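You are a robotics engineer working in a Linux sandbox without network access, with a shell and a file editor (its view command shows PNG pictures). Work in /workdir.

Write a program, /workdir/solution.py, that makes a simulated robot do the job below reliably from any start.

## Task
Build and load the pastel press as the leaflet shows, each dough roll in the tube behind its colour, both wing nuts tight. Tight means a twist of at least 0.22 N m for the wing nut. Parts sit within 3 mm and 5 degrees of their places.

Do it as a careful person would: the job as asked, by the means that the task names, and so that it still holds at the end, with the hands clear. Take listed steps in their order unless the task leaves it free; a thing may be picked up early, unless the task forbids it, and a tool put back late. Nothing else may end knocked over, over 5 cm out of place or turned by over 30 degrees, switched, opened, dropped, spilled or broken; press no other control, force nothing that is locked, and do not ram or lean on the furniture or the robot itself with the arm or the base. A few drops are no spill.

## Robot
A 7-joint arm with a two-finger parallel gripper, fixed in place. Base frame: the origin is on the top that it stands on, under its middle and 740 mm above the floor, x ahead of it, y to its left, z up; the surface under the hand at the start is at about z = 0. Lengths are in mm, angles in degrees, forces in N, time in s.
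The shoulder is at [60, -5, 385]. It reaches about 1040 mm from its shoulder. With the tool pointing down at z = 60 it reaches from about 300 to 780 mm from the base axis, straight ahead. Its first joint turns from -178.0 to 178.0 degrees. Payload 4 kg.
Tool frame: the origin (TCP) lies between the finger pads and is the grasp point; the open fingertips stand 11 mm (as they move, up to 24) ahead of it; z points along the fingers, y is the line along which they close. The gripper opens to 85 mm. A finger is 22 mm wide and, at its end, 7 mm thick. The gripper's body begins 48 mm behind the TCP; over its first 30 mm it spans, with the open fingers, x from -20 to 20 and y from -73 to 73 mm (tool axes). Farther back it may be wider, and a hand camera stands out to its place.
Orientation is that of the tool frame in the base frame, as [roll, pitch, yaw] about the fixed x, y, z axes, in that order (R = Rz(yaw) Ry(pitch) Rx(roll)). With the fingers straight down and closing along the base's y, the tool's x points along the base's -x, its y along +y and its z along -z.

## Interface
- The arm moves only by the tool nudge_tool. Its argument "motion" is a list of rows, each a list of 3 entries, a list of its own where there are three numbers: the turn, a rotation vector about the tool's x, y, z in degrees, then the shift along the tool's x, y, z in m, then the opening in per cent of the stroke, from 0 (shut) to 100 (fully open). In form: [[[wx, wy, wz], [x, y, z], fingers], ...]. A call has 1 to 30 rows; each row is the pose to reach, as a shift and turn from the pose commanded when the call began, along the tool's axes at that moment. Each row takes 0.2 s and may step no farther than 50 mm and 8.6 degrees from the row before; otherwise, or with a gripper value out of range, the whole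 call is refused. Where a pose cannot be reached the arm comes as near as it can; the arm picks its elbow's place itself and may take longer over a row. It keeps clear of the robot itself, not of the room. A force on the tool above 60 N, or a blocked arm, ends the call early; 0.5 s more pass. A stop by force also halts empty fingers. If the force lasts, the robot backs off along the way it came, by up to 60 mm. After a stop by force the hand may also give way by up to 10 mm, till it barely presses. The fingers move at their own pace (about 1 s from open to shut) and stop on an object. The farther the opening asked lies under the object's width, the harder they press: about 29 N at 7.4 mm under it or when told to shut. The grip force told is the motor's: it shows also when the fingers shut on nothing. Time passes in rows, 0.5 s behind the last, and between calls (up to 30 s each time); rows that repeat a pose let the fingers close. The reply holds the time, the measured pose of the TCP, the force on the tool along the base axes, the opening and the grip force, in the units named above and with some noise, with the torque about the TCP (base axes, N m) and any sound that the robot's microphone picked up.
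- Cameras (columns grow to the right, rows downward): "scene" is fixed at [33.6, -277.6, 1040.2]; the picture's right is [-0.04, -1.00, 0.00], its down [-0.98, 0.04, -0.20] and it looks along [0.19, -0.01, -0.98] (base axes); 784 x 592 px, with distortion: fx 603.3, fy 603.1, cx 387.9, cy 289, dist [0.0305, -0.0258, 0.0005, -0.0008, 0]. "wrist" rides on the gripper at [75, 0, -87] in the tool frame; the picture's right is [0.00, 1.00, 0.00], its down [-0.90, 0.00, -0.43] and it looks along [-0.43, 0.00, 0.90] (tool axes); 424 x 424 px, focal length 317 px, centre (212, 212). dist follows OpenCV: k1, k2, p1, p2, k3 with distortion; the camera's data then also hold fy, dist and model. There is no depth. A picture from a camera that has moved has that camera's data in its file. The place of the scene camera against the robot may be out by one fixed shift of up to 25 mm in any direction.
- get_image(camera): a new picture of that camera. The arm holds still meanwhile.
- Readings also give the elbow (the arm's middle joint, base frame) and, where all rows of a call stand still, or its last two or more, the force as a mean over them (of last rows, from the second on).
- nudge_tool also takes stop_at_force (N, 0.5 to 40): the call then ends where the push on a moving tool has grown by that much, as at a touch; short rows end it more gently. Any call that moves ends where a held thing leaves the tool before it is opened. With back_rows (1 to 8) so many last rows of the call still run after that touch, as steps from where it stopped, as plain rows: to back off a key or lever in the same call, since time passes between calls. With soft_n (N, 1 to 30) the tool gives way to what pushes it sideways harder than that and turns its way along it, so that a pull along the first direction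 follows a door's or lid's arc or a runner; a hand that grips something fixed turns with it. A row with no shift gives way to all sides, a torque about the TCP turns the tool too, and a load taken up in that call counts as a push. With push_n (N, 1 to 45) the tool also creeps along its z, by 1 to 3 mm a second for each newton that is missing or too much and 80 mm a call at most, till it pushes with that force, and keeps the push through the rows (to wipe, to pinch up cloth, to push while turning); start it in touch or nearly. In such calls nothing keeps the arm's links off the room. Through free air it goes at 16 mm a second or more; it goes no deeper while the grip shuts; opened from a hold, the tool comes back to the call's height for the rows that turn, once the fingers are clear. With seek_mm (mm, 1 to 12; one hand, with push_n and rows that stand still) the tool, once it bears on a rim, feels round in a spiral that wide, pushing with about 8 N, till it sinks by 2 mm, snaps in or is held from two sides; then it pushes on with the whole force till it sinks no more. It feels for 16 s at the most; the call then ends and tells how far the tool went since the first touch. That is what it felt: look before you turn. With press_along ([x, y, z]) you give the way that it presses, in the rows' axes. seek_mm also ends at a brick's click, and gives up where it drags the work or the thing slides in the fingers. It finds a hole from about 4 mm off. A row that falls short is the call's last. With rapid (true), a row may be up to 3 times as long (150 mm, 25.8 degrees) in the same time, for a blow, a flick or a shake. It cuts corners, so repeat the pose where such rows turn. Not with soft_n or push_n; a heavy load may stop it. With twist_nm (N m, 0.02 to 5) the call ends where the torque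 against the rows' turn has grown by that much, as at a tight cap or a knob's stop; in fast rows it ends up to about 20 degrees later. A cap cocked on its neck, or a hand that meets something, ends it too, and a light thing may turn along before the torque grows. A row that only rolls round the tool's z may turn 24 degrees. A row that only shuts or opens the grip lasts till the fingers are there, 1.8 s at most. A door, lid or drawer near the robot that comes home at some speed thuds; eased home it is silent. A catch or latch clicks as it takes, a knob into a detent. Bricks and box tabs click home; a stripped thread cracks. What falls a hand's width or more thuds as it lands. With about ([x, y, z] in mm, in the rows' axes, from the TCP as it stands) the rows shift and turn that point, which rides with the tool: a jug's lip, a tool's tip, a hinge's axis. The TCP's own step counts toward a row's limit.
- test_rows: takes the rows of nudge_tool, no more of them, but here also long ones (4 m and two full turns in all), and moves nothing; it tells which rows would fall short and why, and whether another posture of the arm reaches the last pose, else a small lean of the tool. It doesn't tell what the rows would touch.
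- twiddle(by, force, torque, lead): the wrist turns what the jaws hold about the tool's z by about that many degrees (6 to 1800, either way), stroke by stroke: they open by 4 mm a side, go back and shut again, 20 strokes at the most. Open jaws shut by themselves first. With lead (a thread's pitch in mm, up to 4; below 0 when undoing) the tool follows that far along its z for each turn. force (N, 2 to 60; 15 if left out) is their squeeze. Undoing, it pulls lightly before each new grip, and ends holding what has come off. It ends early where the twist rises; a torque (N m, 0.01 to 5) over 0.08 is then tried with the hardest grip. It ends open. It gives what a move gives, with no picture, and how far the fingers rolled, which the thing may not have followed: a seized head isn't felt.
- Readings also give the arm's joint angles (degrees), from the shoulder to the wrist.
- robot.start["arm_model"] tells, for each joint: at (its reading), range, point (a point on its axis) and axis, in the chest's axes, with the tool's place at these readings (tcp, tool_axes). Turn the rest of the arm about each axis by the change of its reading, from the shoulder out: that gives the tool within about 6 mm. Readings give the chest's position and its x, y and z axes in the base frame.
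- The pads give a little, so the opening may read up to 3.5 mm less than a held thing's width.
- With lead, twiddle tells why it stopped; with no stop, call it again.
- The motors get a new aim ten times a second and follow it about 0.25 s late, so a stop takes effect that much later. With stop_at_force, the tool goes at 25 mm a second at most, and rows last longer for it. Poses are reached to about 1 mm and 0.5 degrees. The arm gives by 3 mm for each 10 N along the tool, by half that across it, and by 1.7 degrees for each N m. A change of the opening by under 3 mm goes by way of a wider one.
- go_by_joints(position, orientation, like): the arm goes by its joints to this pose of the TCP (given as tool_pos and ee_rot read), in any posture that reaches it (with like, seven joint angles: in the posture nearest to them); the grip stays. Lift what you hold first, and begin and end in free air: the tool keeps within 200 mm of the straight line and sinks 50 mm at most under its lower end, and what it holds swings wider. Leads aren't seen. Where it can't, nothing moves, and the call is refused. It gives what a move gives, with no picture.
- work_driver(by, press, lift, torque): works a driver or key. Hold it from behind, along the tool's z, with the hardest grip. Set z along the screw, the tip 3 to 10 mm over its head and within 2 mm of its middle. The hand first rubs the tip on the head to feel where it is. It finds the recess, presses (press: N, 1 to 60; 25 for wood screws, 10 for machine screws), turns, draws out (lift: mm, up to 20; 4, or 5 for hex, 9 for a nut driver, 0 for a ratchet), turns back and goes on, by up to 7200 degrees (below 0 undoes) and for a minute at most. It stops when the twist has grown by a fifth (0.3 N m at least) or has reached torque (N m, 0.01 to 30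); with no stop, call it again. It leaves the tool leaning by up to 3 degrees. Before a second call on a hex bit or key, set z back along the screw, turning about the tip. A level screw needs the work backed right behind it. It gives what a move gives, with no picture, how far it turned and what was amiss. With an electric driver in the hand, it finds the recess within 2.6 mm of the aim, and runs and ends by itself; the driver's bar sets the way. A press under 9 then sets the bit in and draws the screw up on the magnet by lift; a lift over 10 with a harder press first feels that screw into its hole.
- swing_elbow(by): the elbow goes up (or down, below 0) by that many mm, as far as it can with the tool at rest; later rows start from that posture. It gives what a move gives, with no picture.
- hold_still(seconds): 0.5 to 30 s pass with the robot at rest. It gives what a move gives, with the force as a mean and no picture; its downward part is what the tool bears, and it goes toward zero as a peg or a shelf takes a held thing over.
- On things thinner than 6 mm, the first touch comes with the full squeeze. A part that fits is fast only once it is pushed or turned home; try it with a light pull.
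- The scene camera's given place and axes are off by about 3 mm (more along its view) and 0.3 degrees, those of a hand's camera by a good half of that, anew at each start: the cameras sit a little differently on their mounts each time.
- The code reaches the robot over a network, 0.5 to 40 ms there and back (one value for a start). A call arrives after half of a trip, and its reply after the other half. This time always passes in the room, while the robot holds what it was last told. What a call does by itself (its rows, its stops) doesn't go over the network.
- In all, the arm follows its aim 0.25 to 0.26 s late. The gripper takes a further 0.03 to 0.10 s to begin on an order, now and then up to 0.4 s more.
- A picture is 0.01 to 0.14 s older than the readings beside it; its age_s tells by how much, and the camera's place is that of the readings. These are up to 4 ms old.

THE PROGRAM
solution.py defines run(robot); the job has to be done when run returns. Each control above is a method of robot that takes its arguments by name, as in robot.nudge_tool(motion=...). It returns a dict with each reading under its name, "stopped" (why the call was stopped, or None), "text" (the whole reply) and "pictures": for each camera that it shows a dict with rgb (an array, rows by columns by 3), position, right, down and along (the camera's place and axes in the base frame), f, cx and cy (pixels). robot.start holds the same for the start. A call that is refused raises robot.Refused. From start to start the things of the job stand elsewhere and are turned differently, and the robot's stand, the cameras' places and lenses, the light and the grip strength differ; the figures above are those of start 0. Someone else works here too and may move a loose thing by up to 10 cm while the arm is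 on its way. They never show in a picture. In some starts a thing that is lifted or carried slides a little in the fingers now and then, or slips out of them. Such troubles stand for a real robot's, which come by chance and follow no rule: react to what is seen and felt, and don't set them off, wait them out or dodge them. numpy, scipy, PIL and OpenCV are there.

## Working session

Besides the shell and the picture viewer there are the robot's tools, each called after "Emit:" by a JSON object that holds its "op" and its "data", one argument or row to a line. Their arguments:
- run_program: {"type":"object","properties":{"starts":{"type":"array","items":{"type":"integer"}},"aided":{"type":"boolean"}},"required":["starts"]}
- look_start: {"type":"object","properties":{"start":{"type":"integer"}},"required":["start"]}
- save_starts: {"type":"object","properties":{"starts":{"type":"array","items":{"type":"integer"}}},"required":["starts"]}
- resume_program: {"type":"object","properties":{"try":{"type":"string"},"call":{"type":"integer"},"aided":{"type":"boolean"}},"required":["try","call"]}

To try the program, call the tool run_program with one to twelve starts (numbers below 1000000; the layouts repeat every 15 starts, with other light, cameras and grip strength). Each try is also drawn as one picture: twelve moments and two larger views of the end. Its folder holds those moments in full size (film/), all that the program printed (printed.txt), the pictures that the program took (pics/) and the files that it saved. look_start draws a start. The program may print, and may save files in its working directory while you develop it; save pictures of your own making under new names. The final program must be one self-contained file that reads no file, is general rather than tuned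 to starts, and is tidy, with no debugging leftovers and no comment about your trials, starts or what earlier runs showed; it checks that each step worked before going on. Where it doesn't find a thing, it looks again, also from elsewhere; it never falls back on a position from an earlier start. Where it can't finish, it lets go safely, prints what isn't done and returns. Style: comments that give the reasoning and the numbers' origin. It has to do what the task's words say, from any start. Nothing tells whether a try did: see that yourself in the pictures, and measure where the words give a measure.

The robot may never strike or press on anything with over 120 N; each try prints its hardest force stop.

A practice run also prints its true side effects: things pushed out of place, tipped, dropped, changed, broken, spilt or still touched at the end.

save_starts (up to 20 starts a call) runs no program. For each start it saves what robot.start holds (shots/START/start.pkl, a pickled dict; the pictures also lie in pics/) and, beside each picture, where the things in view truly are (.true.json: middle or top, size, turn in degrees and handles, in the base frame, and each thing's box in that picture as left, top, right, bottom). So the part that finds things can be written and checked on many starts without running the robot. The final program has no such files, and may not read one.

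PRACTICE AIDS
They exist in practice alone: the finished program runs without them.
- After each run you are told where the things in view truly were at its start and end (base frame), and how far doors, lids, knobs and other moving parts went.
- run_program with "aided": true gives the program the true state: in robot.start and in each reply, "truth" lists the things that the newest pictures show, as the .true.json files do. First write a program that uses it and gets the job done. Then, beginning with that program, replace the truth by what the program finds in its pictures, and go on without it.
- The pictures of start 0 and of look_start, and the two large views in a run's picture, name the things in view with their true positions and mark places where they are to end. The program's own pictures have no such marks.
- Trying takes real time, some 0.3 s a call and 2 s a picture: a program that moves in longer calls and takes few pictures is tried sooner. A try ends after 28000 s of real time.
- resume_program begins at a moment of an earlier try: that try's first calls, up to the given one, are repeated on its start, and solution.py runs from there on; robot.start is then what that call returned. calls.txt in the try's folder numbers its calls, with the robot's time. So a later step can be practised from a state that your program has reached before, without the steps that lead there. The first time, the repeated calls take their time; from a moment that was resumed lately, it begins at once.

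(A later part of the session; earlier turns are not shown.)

View /workdir/v/a.png

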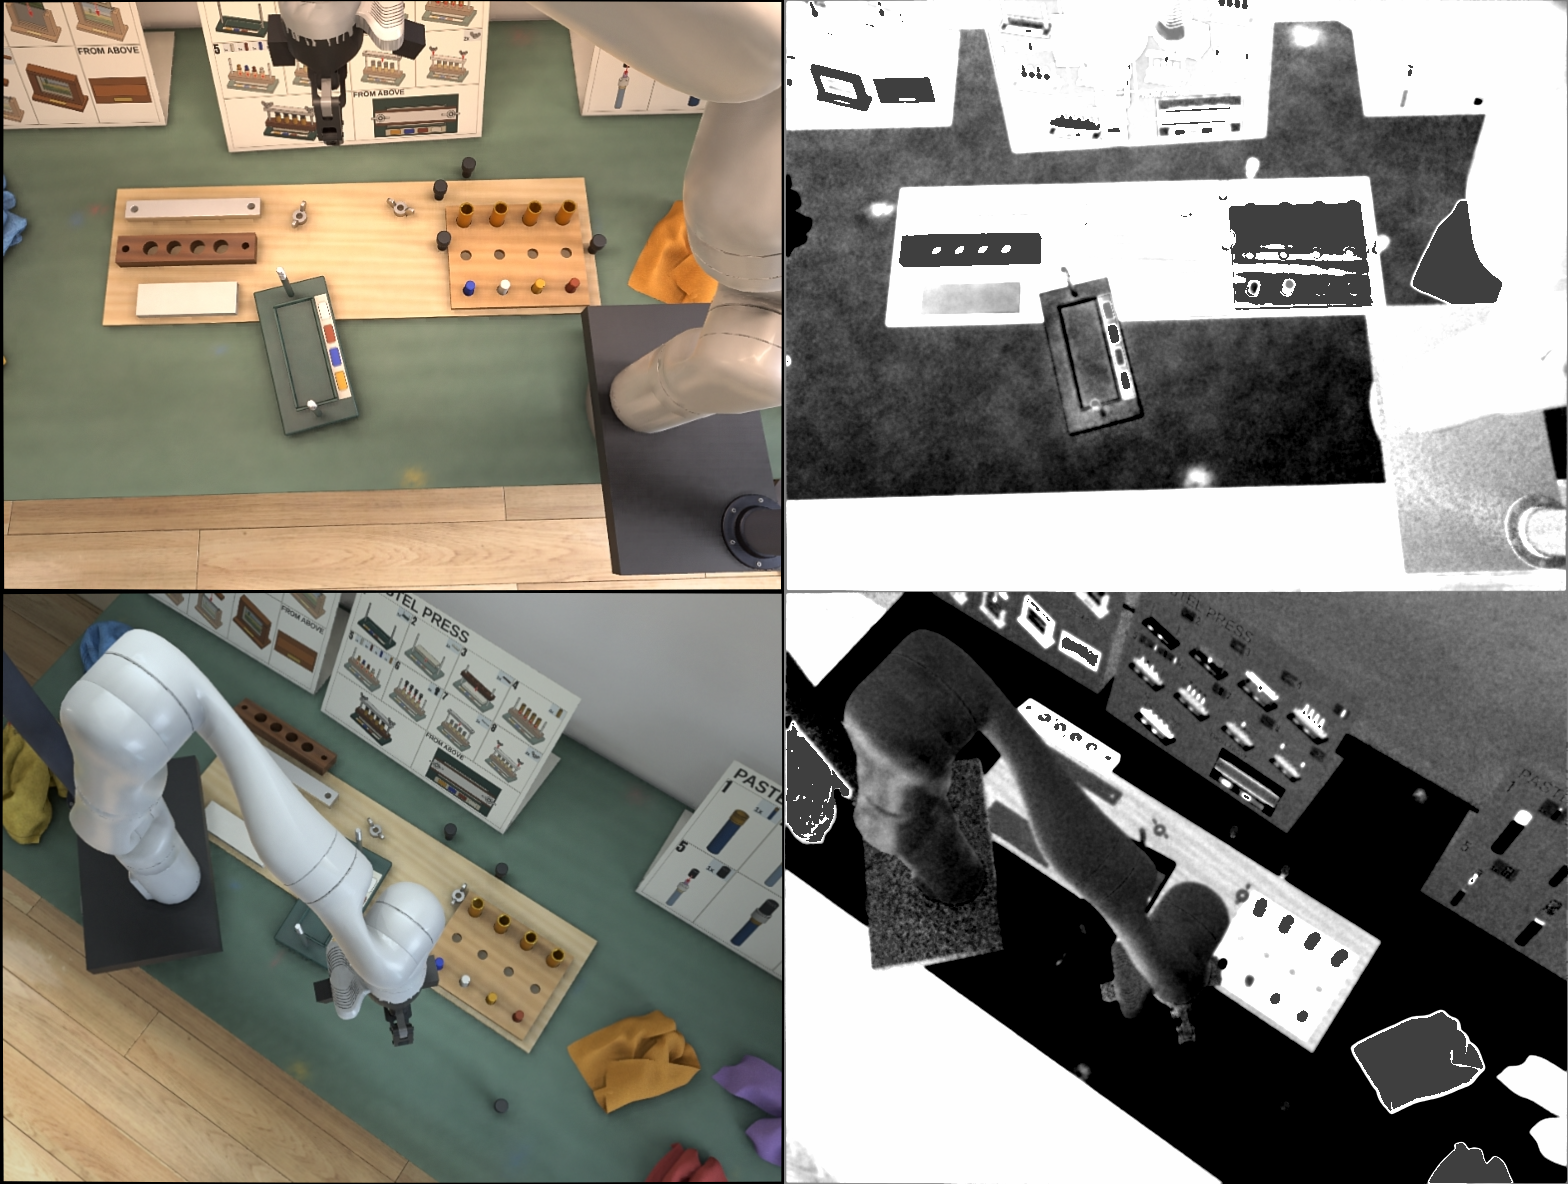

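```bash
cd /workdir; wc -l src/* dev/*.py; cat src/10_geometry.py src/20_models.py
```

```text
  165 src/10_geometry.py
  176 src/20_models.py
  246 src/30_vision.py
   57 src/40_kinematics.py
   95 src/50_arm.py
  131 src/55_room.py
  227 src/60_finding.py
   33 dev/b1.py
   34 dev/base.py
   18 dev/cam.py
   34 dev/col.py
   12 dev/col2.py
   23 dev/exp1.py
   46 dev/exp2.py
   37 dev/f1.py
   18 dev/f2.py
   17 dev/f3.py
   10 dev/f4.py
    9 dev/f5.py
   37 dev/lib.py
   26 dev/log.py
   12 dev/mont.py
   18 dev/rect.py
   16 dev/shape.py
    7 dev/sv.py
   16 dev/t1.py
   39 dev/t2.py
   26 dev/t3.py
 1585 total
from functools import lru_cache

import cv2
import numpy as np
from scipy import ndimage, optimize
from scipy.spatial.transform import Rotation

# ---------------------------------------------------------------------------
# Geometry. Lengths are in mm, angles in degrees; a pose is a 4 x 4 matrix.
# ---------------------------------------------------------------------------

X, Y, Z = np.eye(3)


def unit(v):
    return v / np.maximum(np.linalg.norm(v, axis=-1, keepdims=True), 1e-9)


def pose(place=(0, 0, 0), axes=None):
    T = np.eye(4)
    T[:3, 3] = place
    if axes is not None:
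        T[:3, :3] = axes
    return T


def shift(x, y, z):
    return pose((x, y, z))


def turn(axis, degrees=1.0):
    """The pose that turns by degrees times the length of axis."""
    return pose(axes=cv2.Rodrigues(np.radians(np.asarray(axis, float) * degrees))[0])


def turn_vector(T):
    return Rotation.from_matrix(T[:3, :3]).as_rotvec(degrees=True)


def inverse(T):
    return pose(-T[:3, :3].T @ T[:3, 3], T[:3, :3].T)


def apply(T, points):
    return np.asarray(points, float) @ T[:3, :3].T + T[:3, 3]


def heading(v):
    return np.degrees(np.arctan2(v[1], v[0]))


def angle_between(a, b):
    return np.degrees(np.arccos(np.clip(unit(a) @ unit(b), -1, 1)))


def flat_pose(x, y, z, yaw):
    return shift(x, y, z) @ turn(Z, yaw)


def difference(A, B):
    """Shift and turn from pose A to pose B, in A's axes."""
    D = inverse(A) @ B
    return D[:3, 3], turn_vector(D)


def between(A, B, share):
    move, rotation = difference(A, B)
    return A @ pose(move * share) @ turn(rotation, share)


class Solid:
    """A box, or a cylinder along its own z, given by its middle and half sizes."""

    def __init__(self, T, half, is_round):
        self.T, self.half, self.is_round = T, np.array(half, float), is_round
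        self.radius = np.sqrt(self.half @ self.half)

    def moved(self, T):
        return Solid(T @ self.T, self.half, self.is_round)

    def distance(self, points):
        """Signed distance of the points from the surface, below 0 inside."""
        p = (points - self.T[:3, 3]) @ self.T[:3, :3]
        if self.is_round:
            d = np.stack([np.hypot(p[..., 0], p[..., 1]) - self.half[0],
                          np.abs(p[..., 2]) - self.half[2]], -1)
        else:
            d = np.abs(p) - self.half
        return np.linalg.norm(np.maximum(d, 0), axis=-1) + np.minimum(d.max(-1), 0)

    def hides(self, points, eye, grow):
        """Which points the solid, grown by that much, hides from the eye."""
        p = (points - self.T[:3, 3]) @ self.T[:3, :3]
        d = (eye - points) @ self.T[:3, :3]
        d[np.abs(d) < 1e-9] = 1e-9
        half = self.half + grow
        a, b = (-half - p) / d, (half - p) / d
        enter, leave = np.minimum(a, b), np.maximum(a, b)
        if self.is_round:
            dd = (d[:, :2] ** 2).sum(1)
            mid = -(p[:, :2] * d[:, :2]).sum(1) / dd
            square = mid ** 2 - ((p[:, :2] ** 2).sum(1) - half[0] ** 2) / dd
            width = np.where(square > 0, np.sqrt(np.abs(square)), -1)
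            enter[:, :2], leave[:, :2] = (mid - width)[:, None], (mid + width)[:, None]
        return np.maximum(enter.max(1), 0) < np.minimum(leave.min(1), 1)

    def outline(self):
        """Few points that span the solid: a long one gets rings of them all along."""
        ring = circle(0, 0, 0, 1, 0.4)[0][:, :2] if self.is_round else [(1, 1), (1, -1), (-1, 1), (-1, -1)]
        levels = np.linspace(-1, 1, int(self.half[2] / 25) + 2)
        return apply(self.T, np.c_[np.tile(ring, (len(levels), 1)), levels.repeat(len(ring))] * self.half)

    def surface(self, step):
        """Points on the surface, about a step apart."""
        ticks = [np.linspace(-h, h, int(np.ceil(2 * h / step)) + 1) for h in self.half]
        if self.is_round:
            r = self.half[0]
            rings = [(r, z) for z in ticks[2]]
            rings += [(s, z) for s in np.arange(0, r - step / 2, step) for z in ticks[2][[0, -1]]]
            p = np.vstack([circle(0, 0, z, s, step)[0] for s, z in rings])
        else:
            p = np.stack(np.meshgrid(*ticks), -1).reshape(-1, 3)
            p = p[(np.abs(p) > self.half - 1e-6).any(1)]
        return apply(self.T, p)


def box(x, y, z):
    """A box from its ranges along the three axes."""
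    low, high = np.sort([x, y, z]).T
    return Solid(pose((low + high) / 2), (high - low) / 2, False)


def cylinder(radius, z, x=0, y=0):
    return Solid(shift(x, y, (z[0] + z[1]) / 2), (radius, radius, abs(z[1] - z[0]) / 2), True)


def line(a, b, step=3.0):
    """Points and tangents along a straight edge; its corners are left out."""
    a, b = np.array(a, float), np.array(b, float)
    n = max(int(np.linalg.norm(b - a) / step), 1)
    return a + np.outer((np.arange(n) + 0.5) / n, b - a), np.tile(unit(b - a), (n, 1))


def circle(x, y, z, radius, step=1.6):
    n = max(int(2 * np.pi * radius / step), 8)
    a = np.arange(n) * 2 * np.pi / n
    c, s = np.cos(a), np.sin(a)
    return np.c_[x + radius * c, y + radius * s, np.full(n, z)], np.c_[-s, c, np.zeros(n)]


def join(curves):
    return tuple(np.vstack(part) for part in zip(*curves))


def rectangle(x, y, z, corner=0.0, step=3.0):
    """The four sides of a level rectangle, less its rounded corners."""
    return join([line((x[0] + corner, v, z), (x[1] - corner, v, z), step) for v in y]
                + [line((u, y[0] + corner, z), (u, y[1] - corner, z), step) for u in x])


def box_edges(x, y, z, corner=1.0, step=3.0):
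    return join([rectangle(x, y, h, corner, step) for h in z]
                + [line((u, v, z[0]), (u, v, z[1]), step) for u in x for v in y])


# ---------------------------------------------------------------------------
# The parts, as measured in close hand-camera pictures. Each one's origin is in
# the middle of its underside, with x along its length.
# ---------------------------------------------------------------------------

BOARD_TOP = 8.0
PLATE_TOP = 18.0                      # of the press base
SLAB_TOP = PLATE_TOP + 16.0
BLOCK_TOP = SLAB_TOP + 22.0
TUBE_TOP = SLAB_TOP + 55.0
ROLL_TOP = SLAB_TOP + 38.0
RAM_TOP = ROLL_TOP + 40.0
BAR_TOP = RAM_TOP + 16.0
STUD_TOP = 140.0
STUDS = (-92.0, 92.0)
BORES = (-54.0, -18.0, 18.0, 54.0)    # of the block; the colour chips lie in front of them
CHIP_Y = -43.5
NUT_HEIGHT = 12.0                     # of its hub
RACK_COLUMNS = (-78.0, -26.0, 26.0, 78.0)
RACK_ROWS = {"roll": -58.0, "ram": 0.0, "tube": 58.0}
RACK_TOP = 10.0


class Model:
    """A part's solids, the edges that it shows, and the cylinders whose outline it shows."""

    def __init__(self, name, solids, edges, outlined=(), rounded=(), is_round=False):
        self.name, self.solids, self.outlined, self.is_round = name, solids, outlined, is_round
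        # A rounded edge shows only where the side under it faces away: (curve, outward normals).
        self.rounded = rounded
        self.points, self.tangents = join(edges)
        self.surface = np.vstack([s.surface(max(4.0, s.half.max() / 12)) for s in solids])
        self.middle = (self.surface.min(0) + self.surface.max(0)) / 2
        self.size = np.ptp(self.surface, axis=0)
        self.radius = np.linalg.norm(self.surface - self.middle, axis=1).max()

    def contour(self, eye):
        """Edge points and tangents for an eye at that place in the part's frame."""
        curves = [(self.points, self.tangents)]
        for (points, tangents), outward in self.rounded:
            far = ((eye - points) * outward).sum(1) < 0
            curves.append((points[far], tangents[far]))
        for c in self.outlined:
            middle, (r, _, h) = c.T[:3, 3], c.half
            to_eye = (eye - middle) * (1, 1, 0)
            near = r / np.linalg.norm(to_eye)
            if near < 0.9:
                e = unit(to_eye)
                for side in (-1, 1):
                    p = middle + r * (near * e + side * np.sqrt(1 - near ** 2) * np.cross(Z, e))
                    curves.append(line(p - h * Z, p + h * Z, 2.0))
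        return join(curves)


def plank(name, length, width, height, holes=()):
    ranges = (-length / 2, length / 2), (-width / 2, width / 2), (0, height)
    rims = [circle(x, 0, height, r) for x, r in holes]
    return Model(name, [box(*ranges)], [box_edges(*ranges)] + rims)


def make_base():
    # The plate's edges are rounded: its outline runs 4 mm over its foot and 2 mm under its top.
    plate = (-110, 110), (-55, 55), (4, PLATE_TOP - 2)
    studs = [cylinder(5, (PLATE_TOP, STUD_TOP - 1), x) for x in STUDS]
    threads = [cylinder(5, (104, STUD_TOP - 1), x) for x in STUDS]
    rim = box((-80, 80), (-30, 30), (PLATE_TOP - 2, PLATE_TOP + 4))
    label = PLATE_TOP + 0.3
    edges = [rectangle(*plate[:2], 4, corner=4)]
    edges += [line((x, -52, label), (x, -35, label), 2) for x in (-80.3, 80.3)]
    edges += [rectangle((x - 14.2, x + 14.2), (CHIP_Y - 8, CHIP_Y + 8), label, 4, 2) for x in BORES]
    edges += [circle(x, 0, STUD_TOP, 4.0, 0.8) for x in STUDS]
    rounded = [(line((-106, 55 * s, 16), (106, 55 * s, 16)), s * Y) for s in (-1, 1)]
    rounded += [(line((110 * s, -51, 16), (110 * s, 51, 16)), s * X) for s in (-1, 1)]
    core = box((-106, 106), (-51, 51), (0, PLATE_TOP))
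    return Model("base", [core, box(*plate), rim] + studs, edges, threads, rounded)


def make_rack():
    body = (-105, 105), (-85, 85), (0, RACK_TOP)
    holes = [circle(x, RACK_ROWS["ram"], RACK_TOP, 8.5, 1.0) for x in RACK_COLUMNS]
    return Model("rack", [box(*body)], [rectangle(*body[:2], RACK_TOP, 2, 5)] + holes)


def make_turned(name, steps, rims):
    solids = [cylinder(r, z) for r, z in steps]
    return Model(name, solids, [circle(0, 0, z, r) for r, z in rims], solids, is_round=True)


def make_nut():
    hub = cylinder(11, (0, NUT_HEIGHT))
    wings = [box((side * 10, side * 24), (-2.5, 2.5), (4, 24)) for side in (-1, 1)]
    edges = [circle(0, 0, NUT_HEIGHT, 11, 1.2), circle(0, 0, 0, 11), circle(0, 0, NUT_HEIGHT, 5, 1.0)]
    edges += [line((side * 14, y, 21), (side * 22, y, 21), 1.2) for side in (-1, 1) for y in (-2.5, 2.5)]
    return Model("wing nut", [hub] + wings, edges, [hub])


BOARD = Model("board", [box((-380, 380), (-115, 115), (0, BOARD_TOP))],
              [rectangle((-380, 380), (-115, 115), BOARD_TOP, 2, 8)])
RACK = make_rack()
BASE = make_base()
SLAB = plank("slab", 150, 50, 16)
BLOCK = plank("block", 212, 44, 22, [(x, 11.5) for x in BORES] + [(x, 5.5) for x in STUDS])
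BAR = plank("bar", 212, 30, 16, [(x, 5.6) for x in STUDS])
TUBE = make_turned("tube", [(11, (0, 55))], [(11, 0), (10.9, 54.8), (8.1, 54.8), (8.1, 0)])
ROLL = make_turned("roll", [(7.5, (0, 38))], [(7.3, 0), (7.3, 38)])
RAM = make_turned("ram", [(7.5, (0, 26)), (11, (26, 40))], [(7.3, 0), (11, 26), (10.8, 40)])
NUT = make_nut()


class Thing:
    """A part of the job and where it is believed to be."""

    def __init__(self, model, T, colour=None):
        self.model, self.T, self.colour = model, T, colour

    def __str__(self):
        return f"{self.colour} {self.model.name}" if self.colour else self.model.name

    @property
    def middle(self):
        return apply(self.T, self.model.middle)

    def solids(self):
        return [s.moved(self.T) for s in self.model.solids]


# ---------------------------------------------------------------------------
# The hand, in the tool frame, from the data sheet and side views of it.
# ---------------------------------------------------------------------------

STROKE = 85.0
PAD_HALF = 11.0
# The hand camera's place and axes (right, down, along): it looks in by 25.5 degrees.
MOUNT = shift(75, 0, -87.4) @ turn(Y, -25.5) @ turn(Z, 90)


def fingertip(opening):
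    """How far the tips stand ahead of the TCP: they swing on links 57 mm long."""
    return np.sqrt(57.2 ** 2 - (opening / 2 - 5.2) ** 2) - 32.6


def finger_solids(opening):
    tip, y = fingertip(opening), opening / 2
    pads = [box((-PAD_HALF, PAD_HALF), (s * y, s * (y + 7)), (tip - 38, tip)) for s in (-1, 1)]
    backs = [box((-8, 8), (s * (y + 7), s * (y + 13.5)), (tip - 38, tip - 6)) for s in (-1, 1)]
    return pads + backs


def body_solids(opening):
    tip, y = fingertip(opening), opening / 2
    links = []
    for s in (-1, 1):
        links += [box((-17.5, 17.5), (s * y, s * (y + 15)), (tip - 52, tip - 38)),
                  box((-14, 14), (s * y, s * (y + 32)), (tip - 62, tip - 41)),
                  box((-14, 14), (0, s * max(y + 32, 56)), (tip - 82, tip - 62)),
                  box((-14, 14), (0, s * max(y + 32, 67)), (-92, tip - 82))]
    camera = Solid(MOUNT @ shift(0, 0, -13), (13, 13, 12), False)
    return links + [box((-20, 20), (-42, 42), (-101, -48)), cylinder(39, (-300, -101)),
                    box((-54, -30), (-19, 19), (-119, -82)), camera, box((37, 70), (-6, 6), (-126, -104)),
                    box((33, 78), (-46, 46), (-165, -139)), cylinder(55, (-360, -230))]


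def hand_in_view(tool, opening):
    """The parts of the hand that its camera can see: the fingers, their links and the palm."""
    return [s.moved(tool) for s in finger_solids(opening) + body_solids(opening)[:9]]


@lru_cache(maxsize=None)
def hand_points(opening):
    """Points on the hand, and the room that each is to keep beyond what the fingers keep."""
    fingers = np.vstack([s.surface(4.5) for s in finger_solids(opening)])
    body = np.vstack([s.surface(10.0 if s.half[2] < 50 else 25.0) for s in body_solids(opening)])
    # The body's measures are less sure than the fingers', and its points lie farther apart.
    return np.vstack([fingers, body]), np.r_[np.zeros(len(fingers)), np.full(len(body), 4.0)]
```

```bash
cd /workdir; cat src/30_vision.py src/40_kinematics.py
```

```text
# ---------------------------------------------------------------------------
# Seeing: a part's edges are projected into the pictures and its pose is moved
# till they lie on the edges found there.
# ---------------------------------------------------------------------------

# Ranges of the three tone values for each colour, once the camera's cast is taken out.
TONES = {
    "green": ((3.2, 5.6), (-0.26, -0.11), (-0.2, 0.03)),      # the table, and the press base
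    "board": ((3.8, 5.6), (0.04, 0.15), (-0.3, -0.12)),
    "rack": ((3.8, 5.6), (0.16, 0.26), (-0.42, -0.24)),
    "walnut": ((3.4, 5.1), (0.17, 0.32), (-0.2, -0.06)),
    "white": ((4.85, 5.6), (-0.03, 0.04), (-0.07, 0.03)),
    "steel": ((4.35, 5.6), (-0.06, 0.04), (-0.06, 0.08)),
    "black": ((2.0, 4.45), (-0.06, 0.05), (-0.05, 0.1)),
    "brass": ((2.8, 5.4), (0.08, 0.7), (-2.5, -0.6)),
    "yellow": ((3.6, 5.4), (0.15, 0.38), (-1.2, -0.62)),
    "blue": ((3.0, 5.2), (-0.4, -0.05), (0.5, 1.2)),
    "brown": ((3.2, 5.0), (0.45, 0.8), (-0.4, -0.12)),
}
TONE_BLUR = np.array([0.12, 0.03, 0.04], np.float32)
TABLE_TONE = np.array([0, -0.17, -0.10])
DOUGH = ("yellow", "blue", "brown", "white")


class Camera:
    """A pinhole camera at a pose, with the solids of the hand in front of it."""

    def __init__(self, T, focal, centre, size, hand=()):
        self.T, self.focal, self.centre, self.size, self.hand = T, focal, centre, size, list(hand)

    @property
    def eye(self):
        return self.T[:3, 3]

    def project(self, points):
        p = (points - self.eye) @ self.T[:3, :3]
        return p[..., :2] / np.maximum(p[..., 2:], 1.0) * self.focal + self.centre

    def ray(self, pixels):
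        p = (np.asarray(pixels, float) - self.centre) / self.focal
        return np.concatenate([p, np.ones_like(p[..., :1])], -1) @ self.T[:3, :3].T

    def on_level(self, pixels, z):
        d = self.ray(pixels)
        return self.eye + d * (z - self.eye[2]) / np.minimum(d[..., 2:], -1e-3)

    def inside(self, pixels, border=3):
        return ((pixels > border) & (pixels < self.size - 1 - border)).all(-1)

    def sees(self, points, others=()):
        """Which points are in the picture and hidden neither by the hand nor by other solids."""
        seen = self.inside(self.project(points))
        if not seen.any():
            return seen
        # Only solids that reach into the cone from the eye round the points can hide any.
        rays = unit(points[seen] - self.eye)
        middle = unit(rays.mean(0))
        cone = np.arccos(min((rays @ middle).min(), 1))
        for solids, grow in ((self.hand, 1.5), (others, -0.4)):
            for solid in solids:
                to = solid.T[:3, 3] - self.eye
                far = np.sqrt(to @ to)
                if far < solid.radius + 3 or np.arccos(to @ middle / far * 0.999999) < cone + np.arcsin((solid.radius + 3) / far):
                    seen[seen] = ~solid.hides(points[seen], self.eye, grow)
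        return seen


class View(Camera):
    """A picture, freed of distortion, with its camera."""

    def __init__(self, picture):
        u, _, vt = np.linalg.svd(np.c_[picture["right"], picture["down"], picture["along"]])
        self.given = pose(picture["position"], u @ vt)
        rgb = picture["rgb"]
        focal = np.array([picture["f"], picture.get("fy", picture["f"])])
        centre = np.array([picture["cx"], picture["cy"]]) - 0.5    # counted from a pixel's middle
        super().__init__(self.given, focal, centre, np.array(rgb.shape[1::-1]))
        if "dist" in picture:
            K = np.array([[focal[0], 0, centre[0]], [0, focal[1], centre[1]], [0, 0, 1]])
            rgb = cv2.undistort(rgb, K, np.array(picture["dist"], float))
        self.rgb = rgb.astype(np.float32)
        self.smooth = cv2.GaussianBlur(self.rgb, (0, 0), 0.6)
        # Tone: the log of the brightness, and the logs of red and of blue over green.
        log = np.log(self.smooth + 8)
        self.tone = np.dstack([log.mean(2), log[..., 0] - log[..., 1], log[..., 2] - log[..., 1]])
        self.likenesses = {}

    @property
    def tool(self):
        """The tool's pose when a picture of the hand camera was taken."""
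        return self.given @ inverse(MOUNT)

    def likeness(self, colours):
        """For each pixel, 0 to 1: how much it looks like one of these colours."""
        if colours not in self.likenesses:
            maps = []
            for low, high in (np.array(TONES[colour], np.float32).T for colour in colours):
                beyond = np.maximum(np.maximum(low - self.tone, self.tone - high), 0) / TONE_BLUR
                maps.append(np.exp(-0.5 * np.square(beyond).sum(2)))
            self.likenesses[colours] = np.max(maps, 0)
        return self.likenesses[colours]

    def cover(self, solids):
        """The pixels that these solids cover."""
        mask = np.zeros(self.size[::-1], np.uint8)
        for solid in solids:
            points = solid.outline()
            points = points[(points - self.eye) @ self.T[:3, 2] > 10]
            if len(points) > 2:
                corners = np.round(self.project(points) * 8).astype(np.int32)
                cv2.fillConvexPoly(mask, cv2.convexHull(corners), 1, shift=3)
        return mask

    def sample(self, pixels, image=None):
        """The image's values at an array of pixel places."""
        image = self.smooth if image is None else image
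        flat = pixels.reshape(-1, 2).astype(np.float32)
        # remap takes maps with sides under 32768 only, so the list is folded.
        folded = np.pad(flat, ((0, -len(flat) % 512 + 512), (0, 0))).reshape(-1, 512, 2)
        values = cv2.remap(image, folded, None, cv2.INTER_LINEAR, borderMode=cv2.BORDER_REPLICATE)
        return values.reshape(-1, *image.shape[2:])[:len(flat)].reshape(pixels.shape[:-1] + image.shape[2:])

    def contour(self, model, T, others=()):
        """The visible edge points of a part, with their pixels and normals in the picture."""
        points, tangents = model.contour(apply(inverse(T), self.eye))
        points, tangents = apply(T, points), tangents @ T[:3, :3].T
        seen = self.sees(points, [s.moved(T) for s in model.solids] + list(others))
        points, tangents = points[seen], tangents[seen]
        pixels = self.project(points)
        along = self.project(points + 0.1 * tangents) - pixels
        # An edge seen nearly end-on is crowded into few pixels and has no direction.
        scale = 0.1 * self.focal[0] / np.linalg.norm(points - self.eye, axis=1)
        keep = np.linalg.norm(along, axis=1) > 0.3 * scale
        along = unit(along[keep])
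        return points[keep], pixels[keep], np.c_[-along[:, 1], along[:, 0]]

    def find_edges(self, pixels, normals, reach):
        """Offset in pixels along each normal to the nearest clear edge, and its weight (0 to 1)."""
        steps = np.arange(-np.ceil(reach) - 1.5, np.ceil(reach) + 1.6, 0.5)
        sideways = normals[:, ::-1] * (1, -1)
        grid = pixels[:, None] + steps[:, None] * normals[:, None]
        left, mid, right = (self.sample(grid + s * sideways[:, None]) for s in (-1, 0, 1))
        profile = (left + mid + right) / 3
        across = np.linalg.norm(profile[:, 2:] - profile[:, :-2], axis=2)
        lengthwise = np.linalg.norm(right - left, axis=2)[:, 1:-1] / 2
        # A step counts against the local brightness, as edges in shade are fainter.
        floor = 2.0 + 0.025 * profile[:, 1:-1].mean(2)
        before, here, after = across[:, :-2], across[:, 1:-1], across[:, 2:]
        steps, floor, lengthwise = steps[2:-2], floor[:, 1:-1], lengthwise[:, 1:-1]
        clear = (here >= before) & (here > after) & (here > floor) & (lengthwise < 0.6 * here)
        strength = clear * here / (here + 2 * floor)
        best = np.argmax(strength * np.exp(-0.5 * (steps / (0.8 * reach)) ** 2), axis=1)
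        i = np.arange(len(best)), best
        bend = np.minimum(before[i] - 2 * here[i] + after[i], -1e-6)
        return steps[best] + np.clip(0.25 * (before[i] - after[i]) / bend, -0.25, 0.25), strength[i]

    def slopes(self, points, normals):
        """How many pixels each point moves along its normal per mm along the base axes."""
        p = (points - self.eye) @ self.T[:3, :3]
        n = normals * self.focal / p[:, 2:]
        return np.c_[n, -(n * p[:, :2]).sum(1) / p[:, 2]] @ self.T[:3, :3].T


def edge_equations(view, model, T, others, reach, pivot):
    """Rows that tie a small shift and turn of the part about the pivot to the edges' offsets."""
    points, pixels, normals = view.contour(model, T, others)
    offsets, weights = view.find_edges(pixels, normals, reach)
    slopes = view.slopes(points, normals)
    return np.c_[slopes, np.radians(np.cross(points - pivot, slopes))], offsets, weights


def robust_solve(A, b, weights, stiffness, pull, scale):
    """Least squares with a prior, in which rows far off by the scale count little."""
    x = np.zeros(A.shape[1])
    for _ in range(4):
        # Edge points scatter by about 0.3 pixel and neighbours err alike: 0.6 pixel each.
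        w = weights / (1 + ((b - A @ x) / scale) ** 2) ** 2 / 0.6 ** 2
        H = (A * w[:, None]).T @ A + stiffness
        x = np.linalg.solve(H, A.T @ (w * b) + pull)
    return x, H


def moved_about(T, pivot, step):
    return pose(pivot + step[:3]) @ turn(step[3:]) @ pose(-pivot) @ T


def support(views, model, T, others=()):
    """The share of the part's visible edge points that lie on an edge, and their number."""
    hits = []
    for view in views:
        _, pixels, normals = view.contour(model, T, others)
        offsets, weights = view.find_edges(pixels, normals, 1.0)
        hits.append(np.minimum(weights / 0.5, 1) * np.exp(-0.5 * (offsets / 0.9) ** 2))
    hits = np.concatenate(hits)
    return hits.sum() / (len(hits) + 5), len(hits)


def fit(views, model, T, spread, others=(), reaches=(5, 3, 2, 1.5, 1.5), axes=np.eye(3), pivot=None):
    """The part's pose that best fits the views.

    spread holds how far the pose may be from T: mm along and degrees about the given axes.
    """
    pivot = apply(T, model.middle) if pivot is None else pivot
    frame = np.kron(np.eye(2), axes)
    stiffness = frame @ np.diag(1 / np.square(np.array(spread, float))) @ frame.T
    total = np.zeros(6)
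    for reach in reaches:
        now = moved_about(T, pivot, total)
        rows = [edge_equations(v, model, now, others, reach, pivot + total[:3]) for v in views]
        A, b, w = (np.concatenate(part) for part in zip(*rows))
        total += robust_solve(A, b, w, stiffness, -stiffness @ total, 0.6 * reach)[0]
    return moved_about(T, pivot, total)


def calibrate(views, things, spreads):
    """The hand camera's true pose against its given one, from parts seen from several sides.

    The parts' poses and the camera's are fitted together; views and things are updated.
    """
    # The mount is off by about 2 mm and 0.2 degrees.
    spread = np.concatenate([[2.5, 2.5, 2.5, 0.3, 0.3, 0.3]] + list(spreads))
    stiffness = np.diag(1 / np.square(spread))
    starts, pivots = [t.T for t in things], [t.middle for t in things]
    total = np.zeros(len(spread))
    for reach in (5, 4, 3, 2, 1.5, 1.5, 1.5):
        rows = []
        for view in views:
            for i, thing in enumerate(things):
                others = [s for t in things if t is not thing for s in t.solids()]
                J, b, w = edge_equations(view, thing.model, thing.T, others, reach, thing.middle)
                A = np.zeros((len(b), len(total)))
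                A[:, 6 * i + 6:6 * i + 12] = J
                # Moving the camera shows like moving the part the other way.
                about_eye = J[:, 3:] + np.radians(np.cross(thing.middle - view.eye, J[:, :3]))
                A[:, :6] = -np.c_[J[:, :3] @ view.T[:3, :3], about_eye @ view.T[:3, :3]]
                rows.append((A, b, w))
        A, b, w = (np.concatenate(part) for part in zip(*rows))
        total += robust_solve(A, b, w, stiffness, -stiffness @ total, 0.6 * reach)[0]
        correction = pose(total[:3]) @ turn(total[3:6])
        for view in views:
            view.T = view.given @ correction
        for i, thing in enumerate(things):
            thing.T = moved_about(starts[i], pivots[i], total[6 * i + 6:6 * i + 12])
    return correction


# ---------------------------------------------------------------------------
# The arm's geometry, for judging poses and ways before they are tried.
# ---------------------------------------------------------------------------

class Kinematics:
    """The arm with its elbow straight up (third joint at 0), which has a closed-form solution."""

    def __init__(self, model, chest):
        self.range = np.array(model["range"], float)
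        points, axes = np.array(model["point"]) + chest, unit(np.array(model["axis"]))
        tool = pose(np.array(model["tcp"]) + chest, np.array(model["tool_axes"]).T)
        # Turn every joint back to 0, where the arm stands straight up.
        T, upright = np.eye(4), []
        for point, axis, reading in zip(points, axes, model["at"]):
            upright.append(apply(T, point))
            T = T @ pose(point) @ turn(axis, -reading) @ pose(-point)
        tool = T @ tool
        self.shoulder = np.array([*upright[0][:2], upright[1][2]])
        self.upper_arm = upright[3][2] - upright[1][2]
        self.forearm = upright[5][2] - upright[3][2]
        self.hand = tool[2, 3] - upright[5][2]
        self.sideways = upright[5][1] - upright[0][1]
        self.flange = turn(Z, heading(tool[:3, 0]))

    def wrist(self, T):
        return apply(T, (0, 0, -self.hand))

    def joints(self, T):
        """Joint angles for a tool pose, or None where the arm is too short or too long for it."""
        w = self.wrist(T) - self.shoulder
        out = np.sqrt(max(w[0] ** 2 + w[1] ** 2 - self.sideways ** 2, 1.0))
        a, b = self.upper_arm, self.forearm
        cosine = (out ** 2 + w[2] ** 2 - a * a - b * b) / (2 * a * b)
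        if abs(cosine) >= 1:
            return None
        elbow = np.arccos(cosine)
        pitch = np.arctan2(out, w[2]) - np.arctan2(b * np.sin(elbow), a + b * cosine)
        q1, q2, q4 = heading(w) - heading((out, self.sideways)), np.degrees(pitch), np.degrees(elbow)
        R = turn(Y, -q2 - q4) @ turn(Z, -q1) @ T @ self.flange.T
        return np.array([q1, q2, 0, q4, -heading(R[:2, 2]), angle_between(R[:3, 2], Z),
                         -heading((-R[2, 0], R[2, 1]))])

    def tool(self, q):
        T = pose(self.shoulder) @ turn(Z, q[0]) @ turn(Y, q[1]) @ shift(0, self.sideways, self.upper_arm)
        T = T @ turn(Y, q[3]) @ shift(0, 0, self.forearm) @ turn(Z, -q[4]) @ turn(Y, q[5])
        return T @ turn(Z, -q[6]) @ shift(0, 0, self.hand) @ self.flange

    def slack(self, T):
        """Degrees left to the nearest joint limit or to a straight elbow or wrist; below 0 if none."""
        q = self.joints(T)
        if q is None:
            return -90.0
        # Near full stretch 20 degrees of the elbow are only 11 mm; a folded one gives 5 mm a degree.
        return min(150 - abs(q[0]), q[3] - 20, 3 * (self.range[3, 1] - 2 - q[3]), 110 - abs(q[4]),
                   q[5] - 12, self.range[5, 1] - 6 - q[5], self.range[6, 1] - 8 - abs(q[6]))
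```

```bash
cd /workdir; cat src/50_arm.py src/55_room.py
```

```text
# ---------------------------------------------------------------------------
# Moving: poses in the base frame are turned into rows for the robot.
# ---------------------------------------------------------------------------

class Trouble(Exception):
    """A step did not work out; it may be tried again."""


def straight(A, B, step=25.0):
    """Poses from A (left out) to B, that many mm and at most 8 degrees apart."""
    move, rotation = difference(A, B)
    n = int(max(np.linalg.norm(move) / step, np.linalg.norm(rotation) / 8) + 0.999) or 1
    return [between(A, B, k / n) for k in range(1, n + 1)]


class Arm:
    """The robot, with its newest readings."""

    def __init__(self, robot):
        self.robot = robot
        start = robot.start
        self.kinematics = Kinematics(start["arm_model"], np.array(start["chest position"]))
        self.lens = View(start["pictures"]["wrist"])
        self.correction = np.eye(4)     # of the hand camera's given pose
        # The tool's reading lies a fixed fraction of a mm off the frame of the camera's poses.
        self.offset = self.lens.tool[:3, 3] - start["tool_pos"]
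        self.read(start)
        self.asked = min(self.opening, STROKE)
        self.aim = self.T               # where the motors' present order takes a free tool
        self.axes = self.T[:3, :3]      # of that order itself, along which the rows count

    def read(self, reply):
        axes = Rotation.from_euler("xyz", reply["ee_rot"], degrees=True).as_matrix()
        self.T = pose(reply["tool_pos"] + self.offset, axes)
        self.opening = reply["grip_width"]
        self.force = np.array(reply.get("mean force", reply["contact_force"]))
        self.torque = np.array(reply["wrist_torque"])
        self.joints = np.array(reply["joint angles"])
        self.stopped = reply["stopped"]

    def call(self, poses, **options):
        """One call through the poses. True if the last one was reached."""
        rows = [[list(difference(self.aim, T)[1]), list((T - self.aim)[:3, 3] @ self.axes / 1000),
                 100 * self.asked / STROKE] for T in poses]
        self.read(self.robot.nudge_tool(motion=rows, **options))
        return self.arrive(poses[-1], self.axes @ self.aim[:3, :3].T @ poses[-1][:3, :3])

    def arrive(self, goal, axes):
        miss, twist = (np.linalg.norm(v) for v in difference(goal, self.T))
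        if self.stopped or miss > 6 or twist > 3:
            self.aim, self.axes = self.T, self.T[:3, :3]
            return False
        # A move ends with a steady error and a fresh one of about 0.3 mm. Taking over a third
        # of each small miss learns the first without chasing the second.
        self.aim, self.axes = between(goal, self.T, 0.35 if miss < 1.2 else 0.8), axes
        return True

    def by_joints(self, T):
        """Goes to T in the posture that the ways are planned with; rows let the elbow drift."""
        angles = Rotation.from_matrix(T[:3, :3]).as_euler("xyz", degrees=True)
        self.read(self.robot.go_by_joints(position=list(T[:3, 3] - self.offset), orientation=list(angles),
                                          like=list(self.kinematics.joints(T))))
        return self.arrive(T, T[:3, :3])

    def follow(self, poses, **options):
        """Goes through any number of poses and comes to rest; False if stopped on the way."""
        while poses:
            # Taking over a miss must not make the first row too long, and a turn vector ends at 180.
            poses = straight(self.aim, poses[0], 48) + poses[1:]
            n = 1
            while n < min(len(poses), 28) and np.linalg.norm(difference(self.aim, poses[n])[1]) < 165:
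                n += 1
            # The last row is held, so that the arm is at rest when the readings are taken.
            if not self.call(poses[:n] + [poses[n - 1]] * 2, **options):
                return False
            poses = poses[n:]
        return True

    def line(self, T, step=25.0, **options):
        return self.follow(straight(self.aim, T, step), **options)

    def set_fingers(self, opening):
        self.asked = float(np.clip(opening, 0, STROKE))
        self.read(self.robot.nudge_tool(motion=[[[0, 0, 0], [0, 0, 0], 100 * self.asked / STROKE]] * 2))

    def camera(self, T, opening):
        """The hand camera as it would stand with the tool at T."""
        return Camera(T @ MOUNT, self.lens.focal, self.lens.centre, self.lens.size, hand_in_view(T, opening))

    def picture(self, camera="wrist"):
        view = View(self.robot.get_image(camera=camera)["pictures"][camera])
        if camera == "wrist":
            view.T = view.given @ self.correction
            view.hand = hand_in_view(view.tool, self.opening)
        return view
# ---------------------------------------------------------------------------
# The room: what stands where, whether the hand fits, and ways from pose to pose.
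# ---------------------------------------------------------------------------

SAFE_LEVEL = BOARD_TOP + STUD_TOP + 25    # over the studs, wherever the press may have been put

# The robot's own stand: plate, pedestal, pole with its flange, and the arm's column.
STAND = [box((-95, 122), (-133, 217), (67, 101)), cylinder(113, (0, 67)),
         cylinder(45, (100, 1500), -58, 170), cylinder(50, (100, 440), 60, 0)]
TABLE = box((-3000, 3000), (-3000, 3000), (-100, 0))


class Load:
    """The hand at one opening and what it holds, as points in the tool frame."""

    def __init__(self, opening, thing=None, grip=None):
        self.points, self.spare = hand_points(round(opening))
        self.thing = thing
        if thing is not None:
            carried = apply(inverse(grip), thing.model.surface)
            self.points = np.vstack([self.points, carried])
            self.spare = np.r_[self.spare, np.zeros(len(carried))]

    def lowest(self, T):
        return (self.points @ T[2, :3]).min() + T[2, 3]


class Room:
    def __init__(self, kinematics):
        self.kinematics = kinematics
        self.fixed = STAND + [TABLE]
        self.things = []
        self.board = self.rack = None

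    def set_board(self, T):
        self.things = [t for t in self.things if t is not self.board]
        self.board = Thing(BOARD, T)
        self.things.append(self.board)
        # The leaflets lean back at 50 degrees from 55 mm or more behind the board.
        self.fixed = STAND + [TABLE, box((-1500, 1500), (0, 340), (-250, 0)).moved(T @ shift(0, 165, 0) @ turn(X, 53))]

    def levels(self, points, *but):
        """The height of what lies under each point, be it the table or a flat part."""
        heights = np.zeros(len(points))
        for thing in self.things:
            if thing not in but and thing.model.radius > 40:
                slab = thing.solids()[0]
                x, y, z = (slab.T[:3, i] for i in range(3))
                top = slab.T[:3, 3] + z * np.sign(z[2]) * slab.half[2]
                level = top[2] - (points - top)[:, :2] @ z[:2] / z[2]
                on = np.c_[points[:, :2], level] - top
                over = (np.abs(on @ x) < slab.half[0]) & (np.abs(on @ y) < slab.half[1])
                heights = np.where(over, np.maximum(heights, level), heights)
        return heights

    def in_rack(self, thing):
        """Whether the thing stands in one of the rack's holes, which go right through."""
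        if self.rack is None or abs(thing.T[2, 2]) < 0.9 or thing.model.name not in RACK_ROWS:
            return False
        x, y, _ = np.abs(apply(inverse(self.rack.T), thing.middle))
        return np.hypot(np.abs(x - np.array(RACK_COLUMNS)).min(), min(y, abs(y - RACK_ROWS["tube"]))) < 6

    def rack_top(self, thing):
        return self.rack.solids() if self.in_rack(thing) else []

    def solids(self, *but):
        return [s for t in self.things if t not in but for s in t.solids()]

    def gap(self, poses, load, *but, enough=-np.inf):
        """The least room round the load at these poses, up to 30 mm; it stops under enough."""
        solids = self.fixed + self.solids(load.thing, *but)
        middles, radii = np.array([s.T[:3, 3] for s in solids]), np.array([s.radius for s in solids])
        least = 30.0
        for T in poses:
            points = apply(T, load.points)
            low, high = points.min(0), points.max(0)
            apart = np.linalg.norm(np.clip(middles, low, high) - middles, axis=1) - radii
            for i in np.flatnonzero(apart < least + 4):
                near = (np.abs(points - middles[i]) < radii[i] + least + 4).all(1)
                if near.any():
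                    least = min(least, (solids[i].distance(points[near]) - load.spare[near]).min())
                    if least < enough:
                        return least
        return least

    def free(self, poses, load, margin, *but):
        return (all(self.kinematics.slack(T) > 0 for T in poses)
                and self.gap(poses, load, *but, enough=margin) >= margin)

    def swing(self, A, B, step):
        """Poses from A to B with the joints turning evenly, which keeps them within their limits."""
        a, b = self.kinematics.joints(A), self.kinematics.joints(B)
        if a is None or b is None:
            return straight(A, B, step)
        fine = [self.kinematics.tool(q) for q in np.linspace(a, b, 12)]
        longest = max(max(np.linalg.norm(move) / step, np.linalg.norm(rotation) / 7.5)
                      for move, rotation in map(difference, fine, fine[1:]))
        return [self.kinematics.tool(q) for q in np.linspace(a, b, int(11 * longest) + 2)[1:]]

    def way_up(self, T, load, level=SAFE_LEVEL):
        """Corners of a way from T to where the load is over that level, or None."""
        rise = level - load.lowest(T)
        if rise <= 0:
            return [T]
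        margin = min(self.gap([T], load), 8) - 1
        outward = heading(T[:3, 3] - self.kinematics.shoulder)
        # Straight up; else slanting, as close to the shoulder or far from it; else out from under
        # something first.
        for level_first, aside in ((0, 0), (0, 50), (0, 110), (1, 40), (1, 90), (1, 150)):
            for bearing in (0, 180, 45, -45, 90, -90, 135, -135)[:8 if aside else 1]:
                side = pose(apply(turn(Z, outward + bearing), aside * X))
                corners = [T] + [side @ T] * level_first + [shift(0, 0, rise) @ side @ T]
                poses = [P for A, B in zip(corners, corners[1:]) for P in straight(A, B, 14)]
                if self.free(poses[-1:], load, 10) and self.free(poses, load, margin):
                    return corners
        return None

    def way(self, A, B, load, step):
        """Poses from A to B that keep the load clear of everything, or None."""
        if difference(A, B)[0] @ difference(A, B)[0] < 150 ** 2 or min(load.lowest(A), load.lowest(B)) > SAFE_LEVEL:
            direct = self.swing(A, B, 20)
            if self.gap(direct, load, enough=12) >= 12:
                return self.swing(A, B, step)
        for level in SAFE_LEVEL + np.array([0, 60, 120]):
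            up, down = self.way_up(A, load, level), self.way_up(B, load, level)
            if up and down and self.gap(self.swing(up[-1], down[-1], 25), load, enough=8) >= 8:
                # The arm cuts corners by what it lags, a row or two, so each corner is held.
                poses = [P for C, D in zip(up, up[1:]) for P in straight(C, D, 25) + [D]]
                poses += self.swing(up[-1], down[-1], step) + [down[-1]]
                return poses + [P for C, D in zip(down[::-1], down[-2::-1]) for P in straight(C, D, 25) + [D]]
        return None
```

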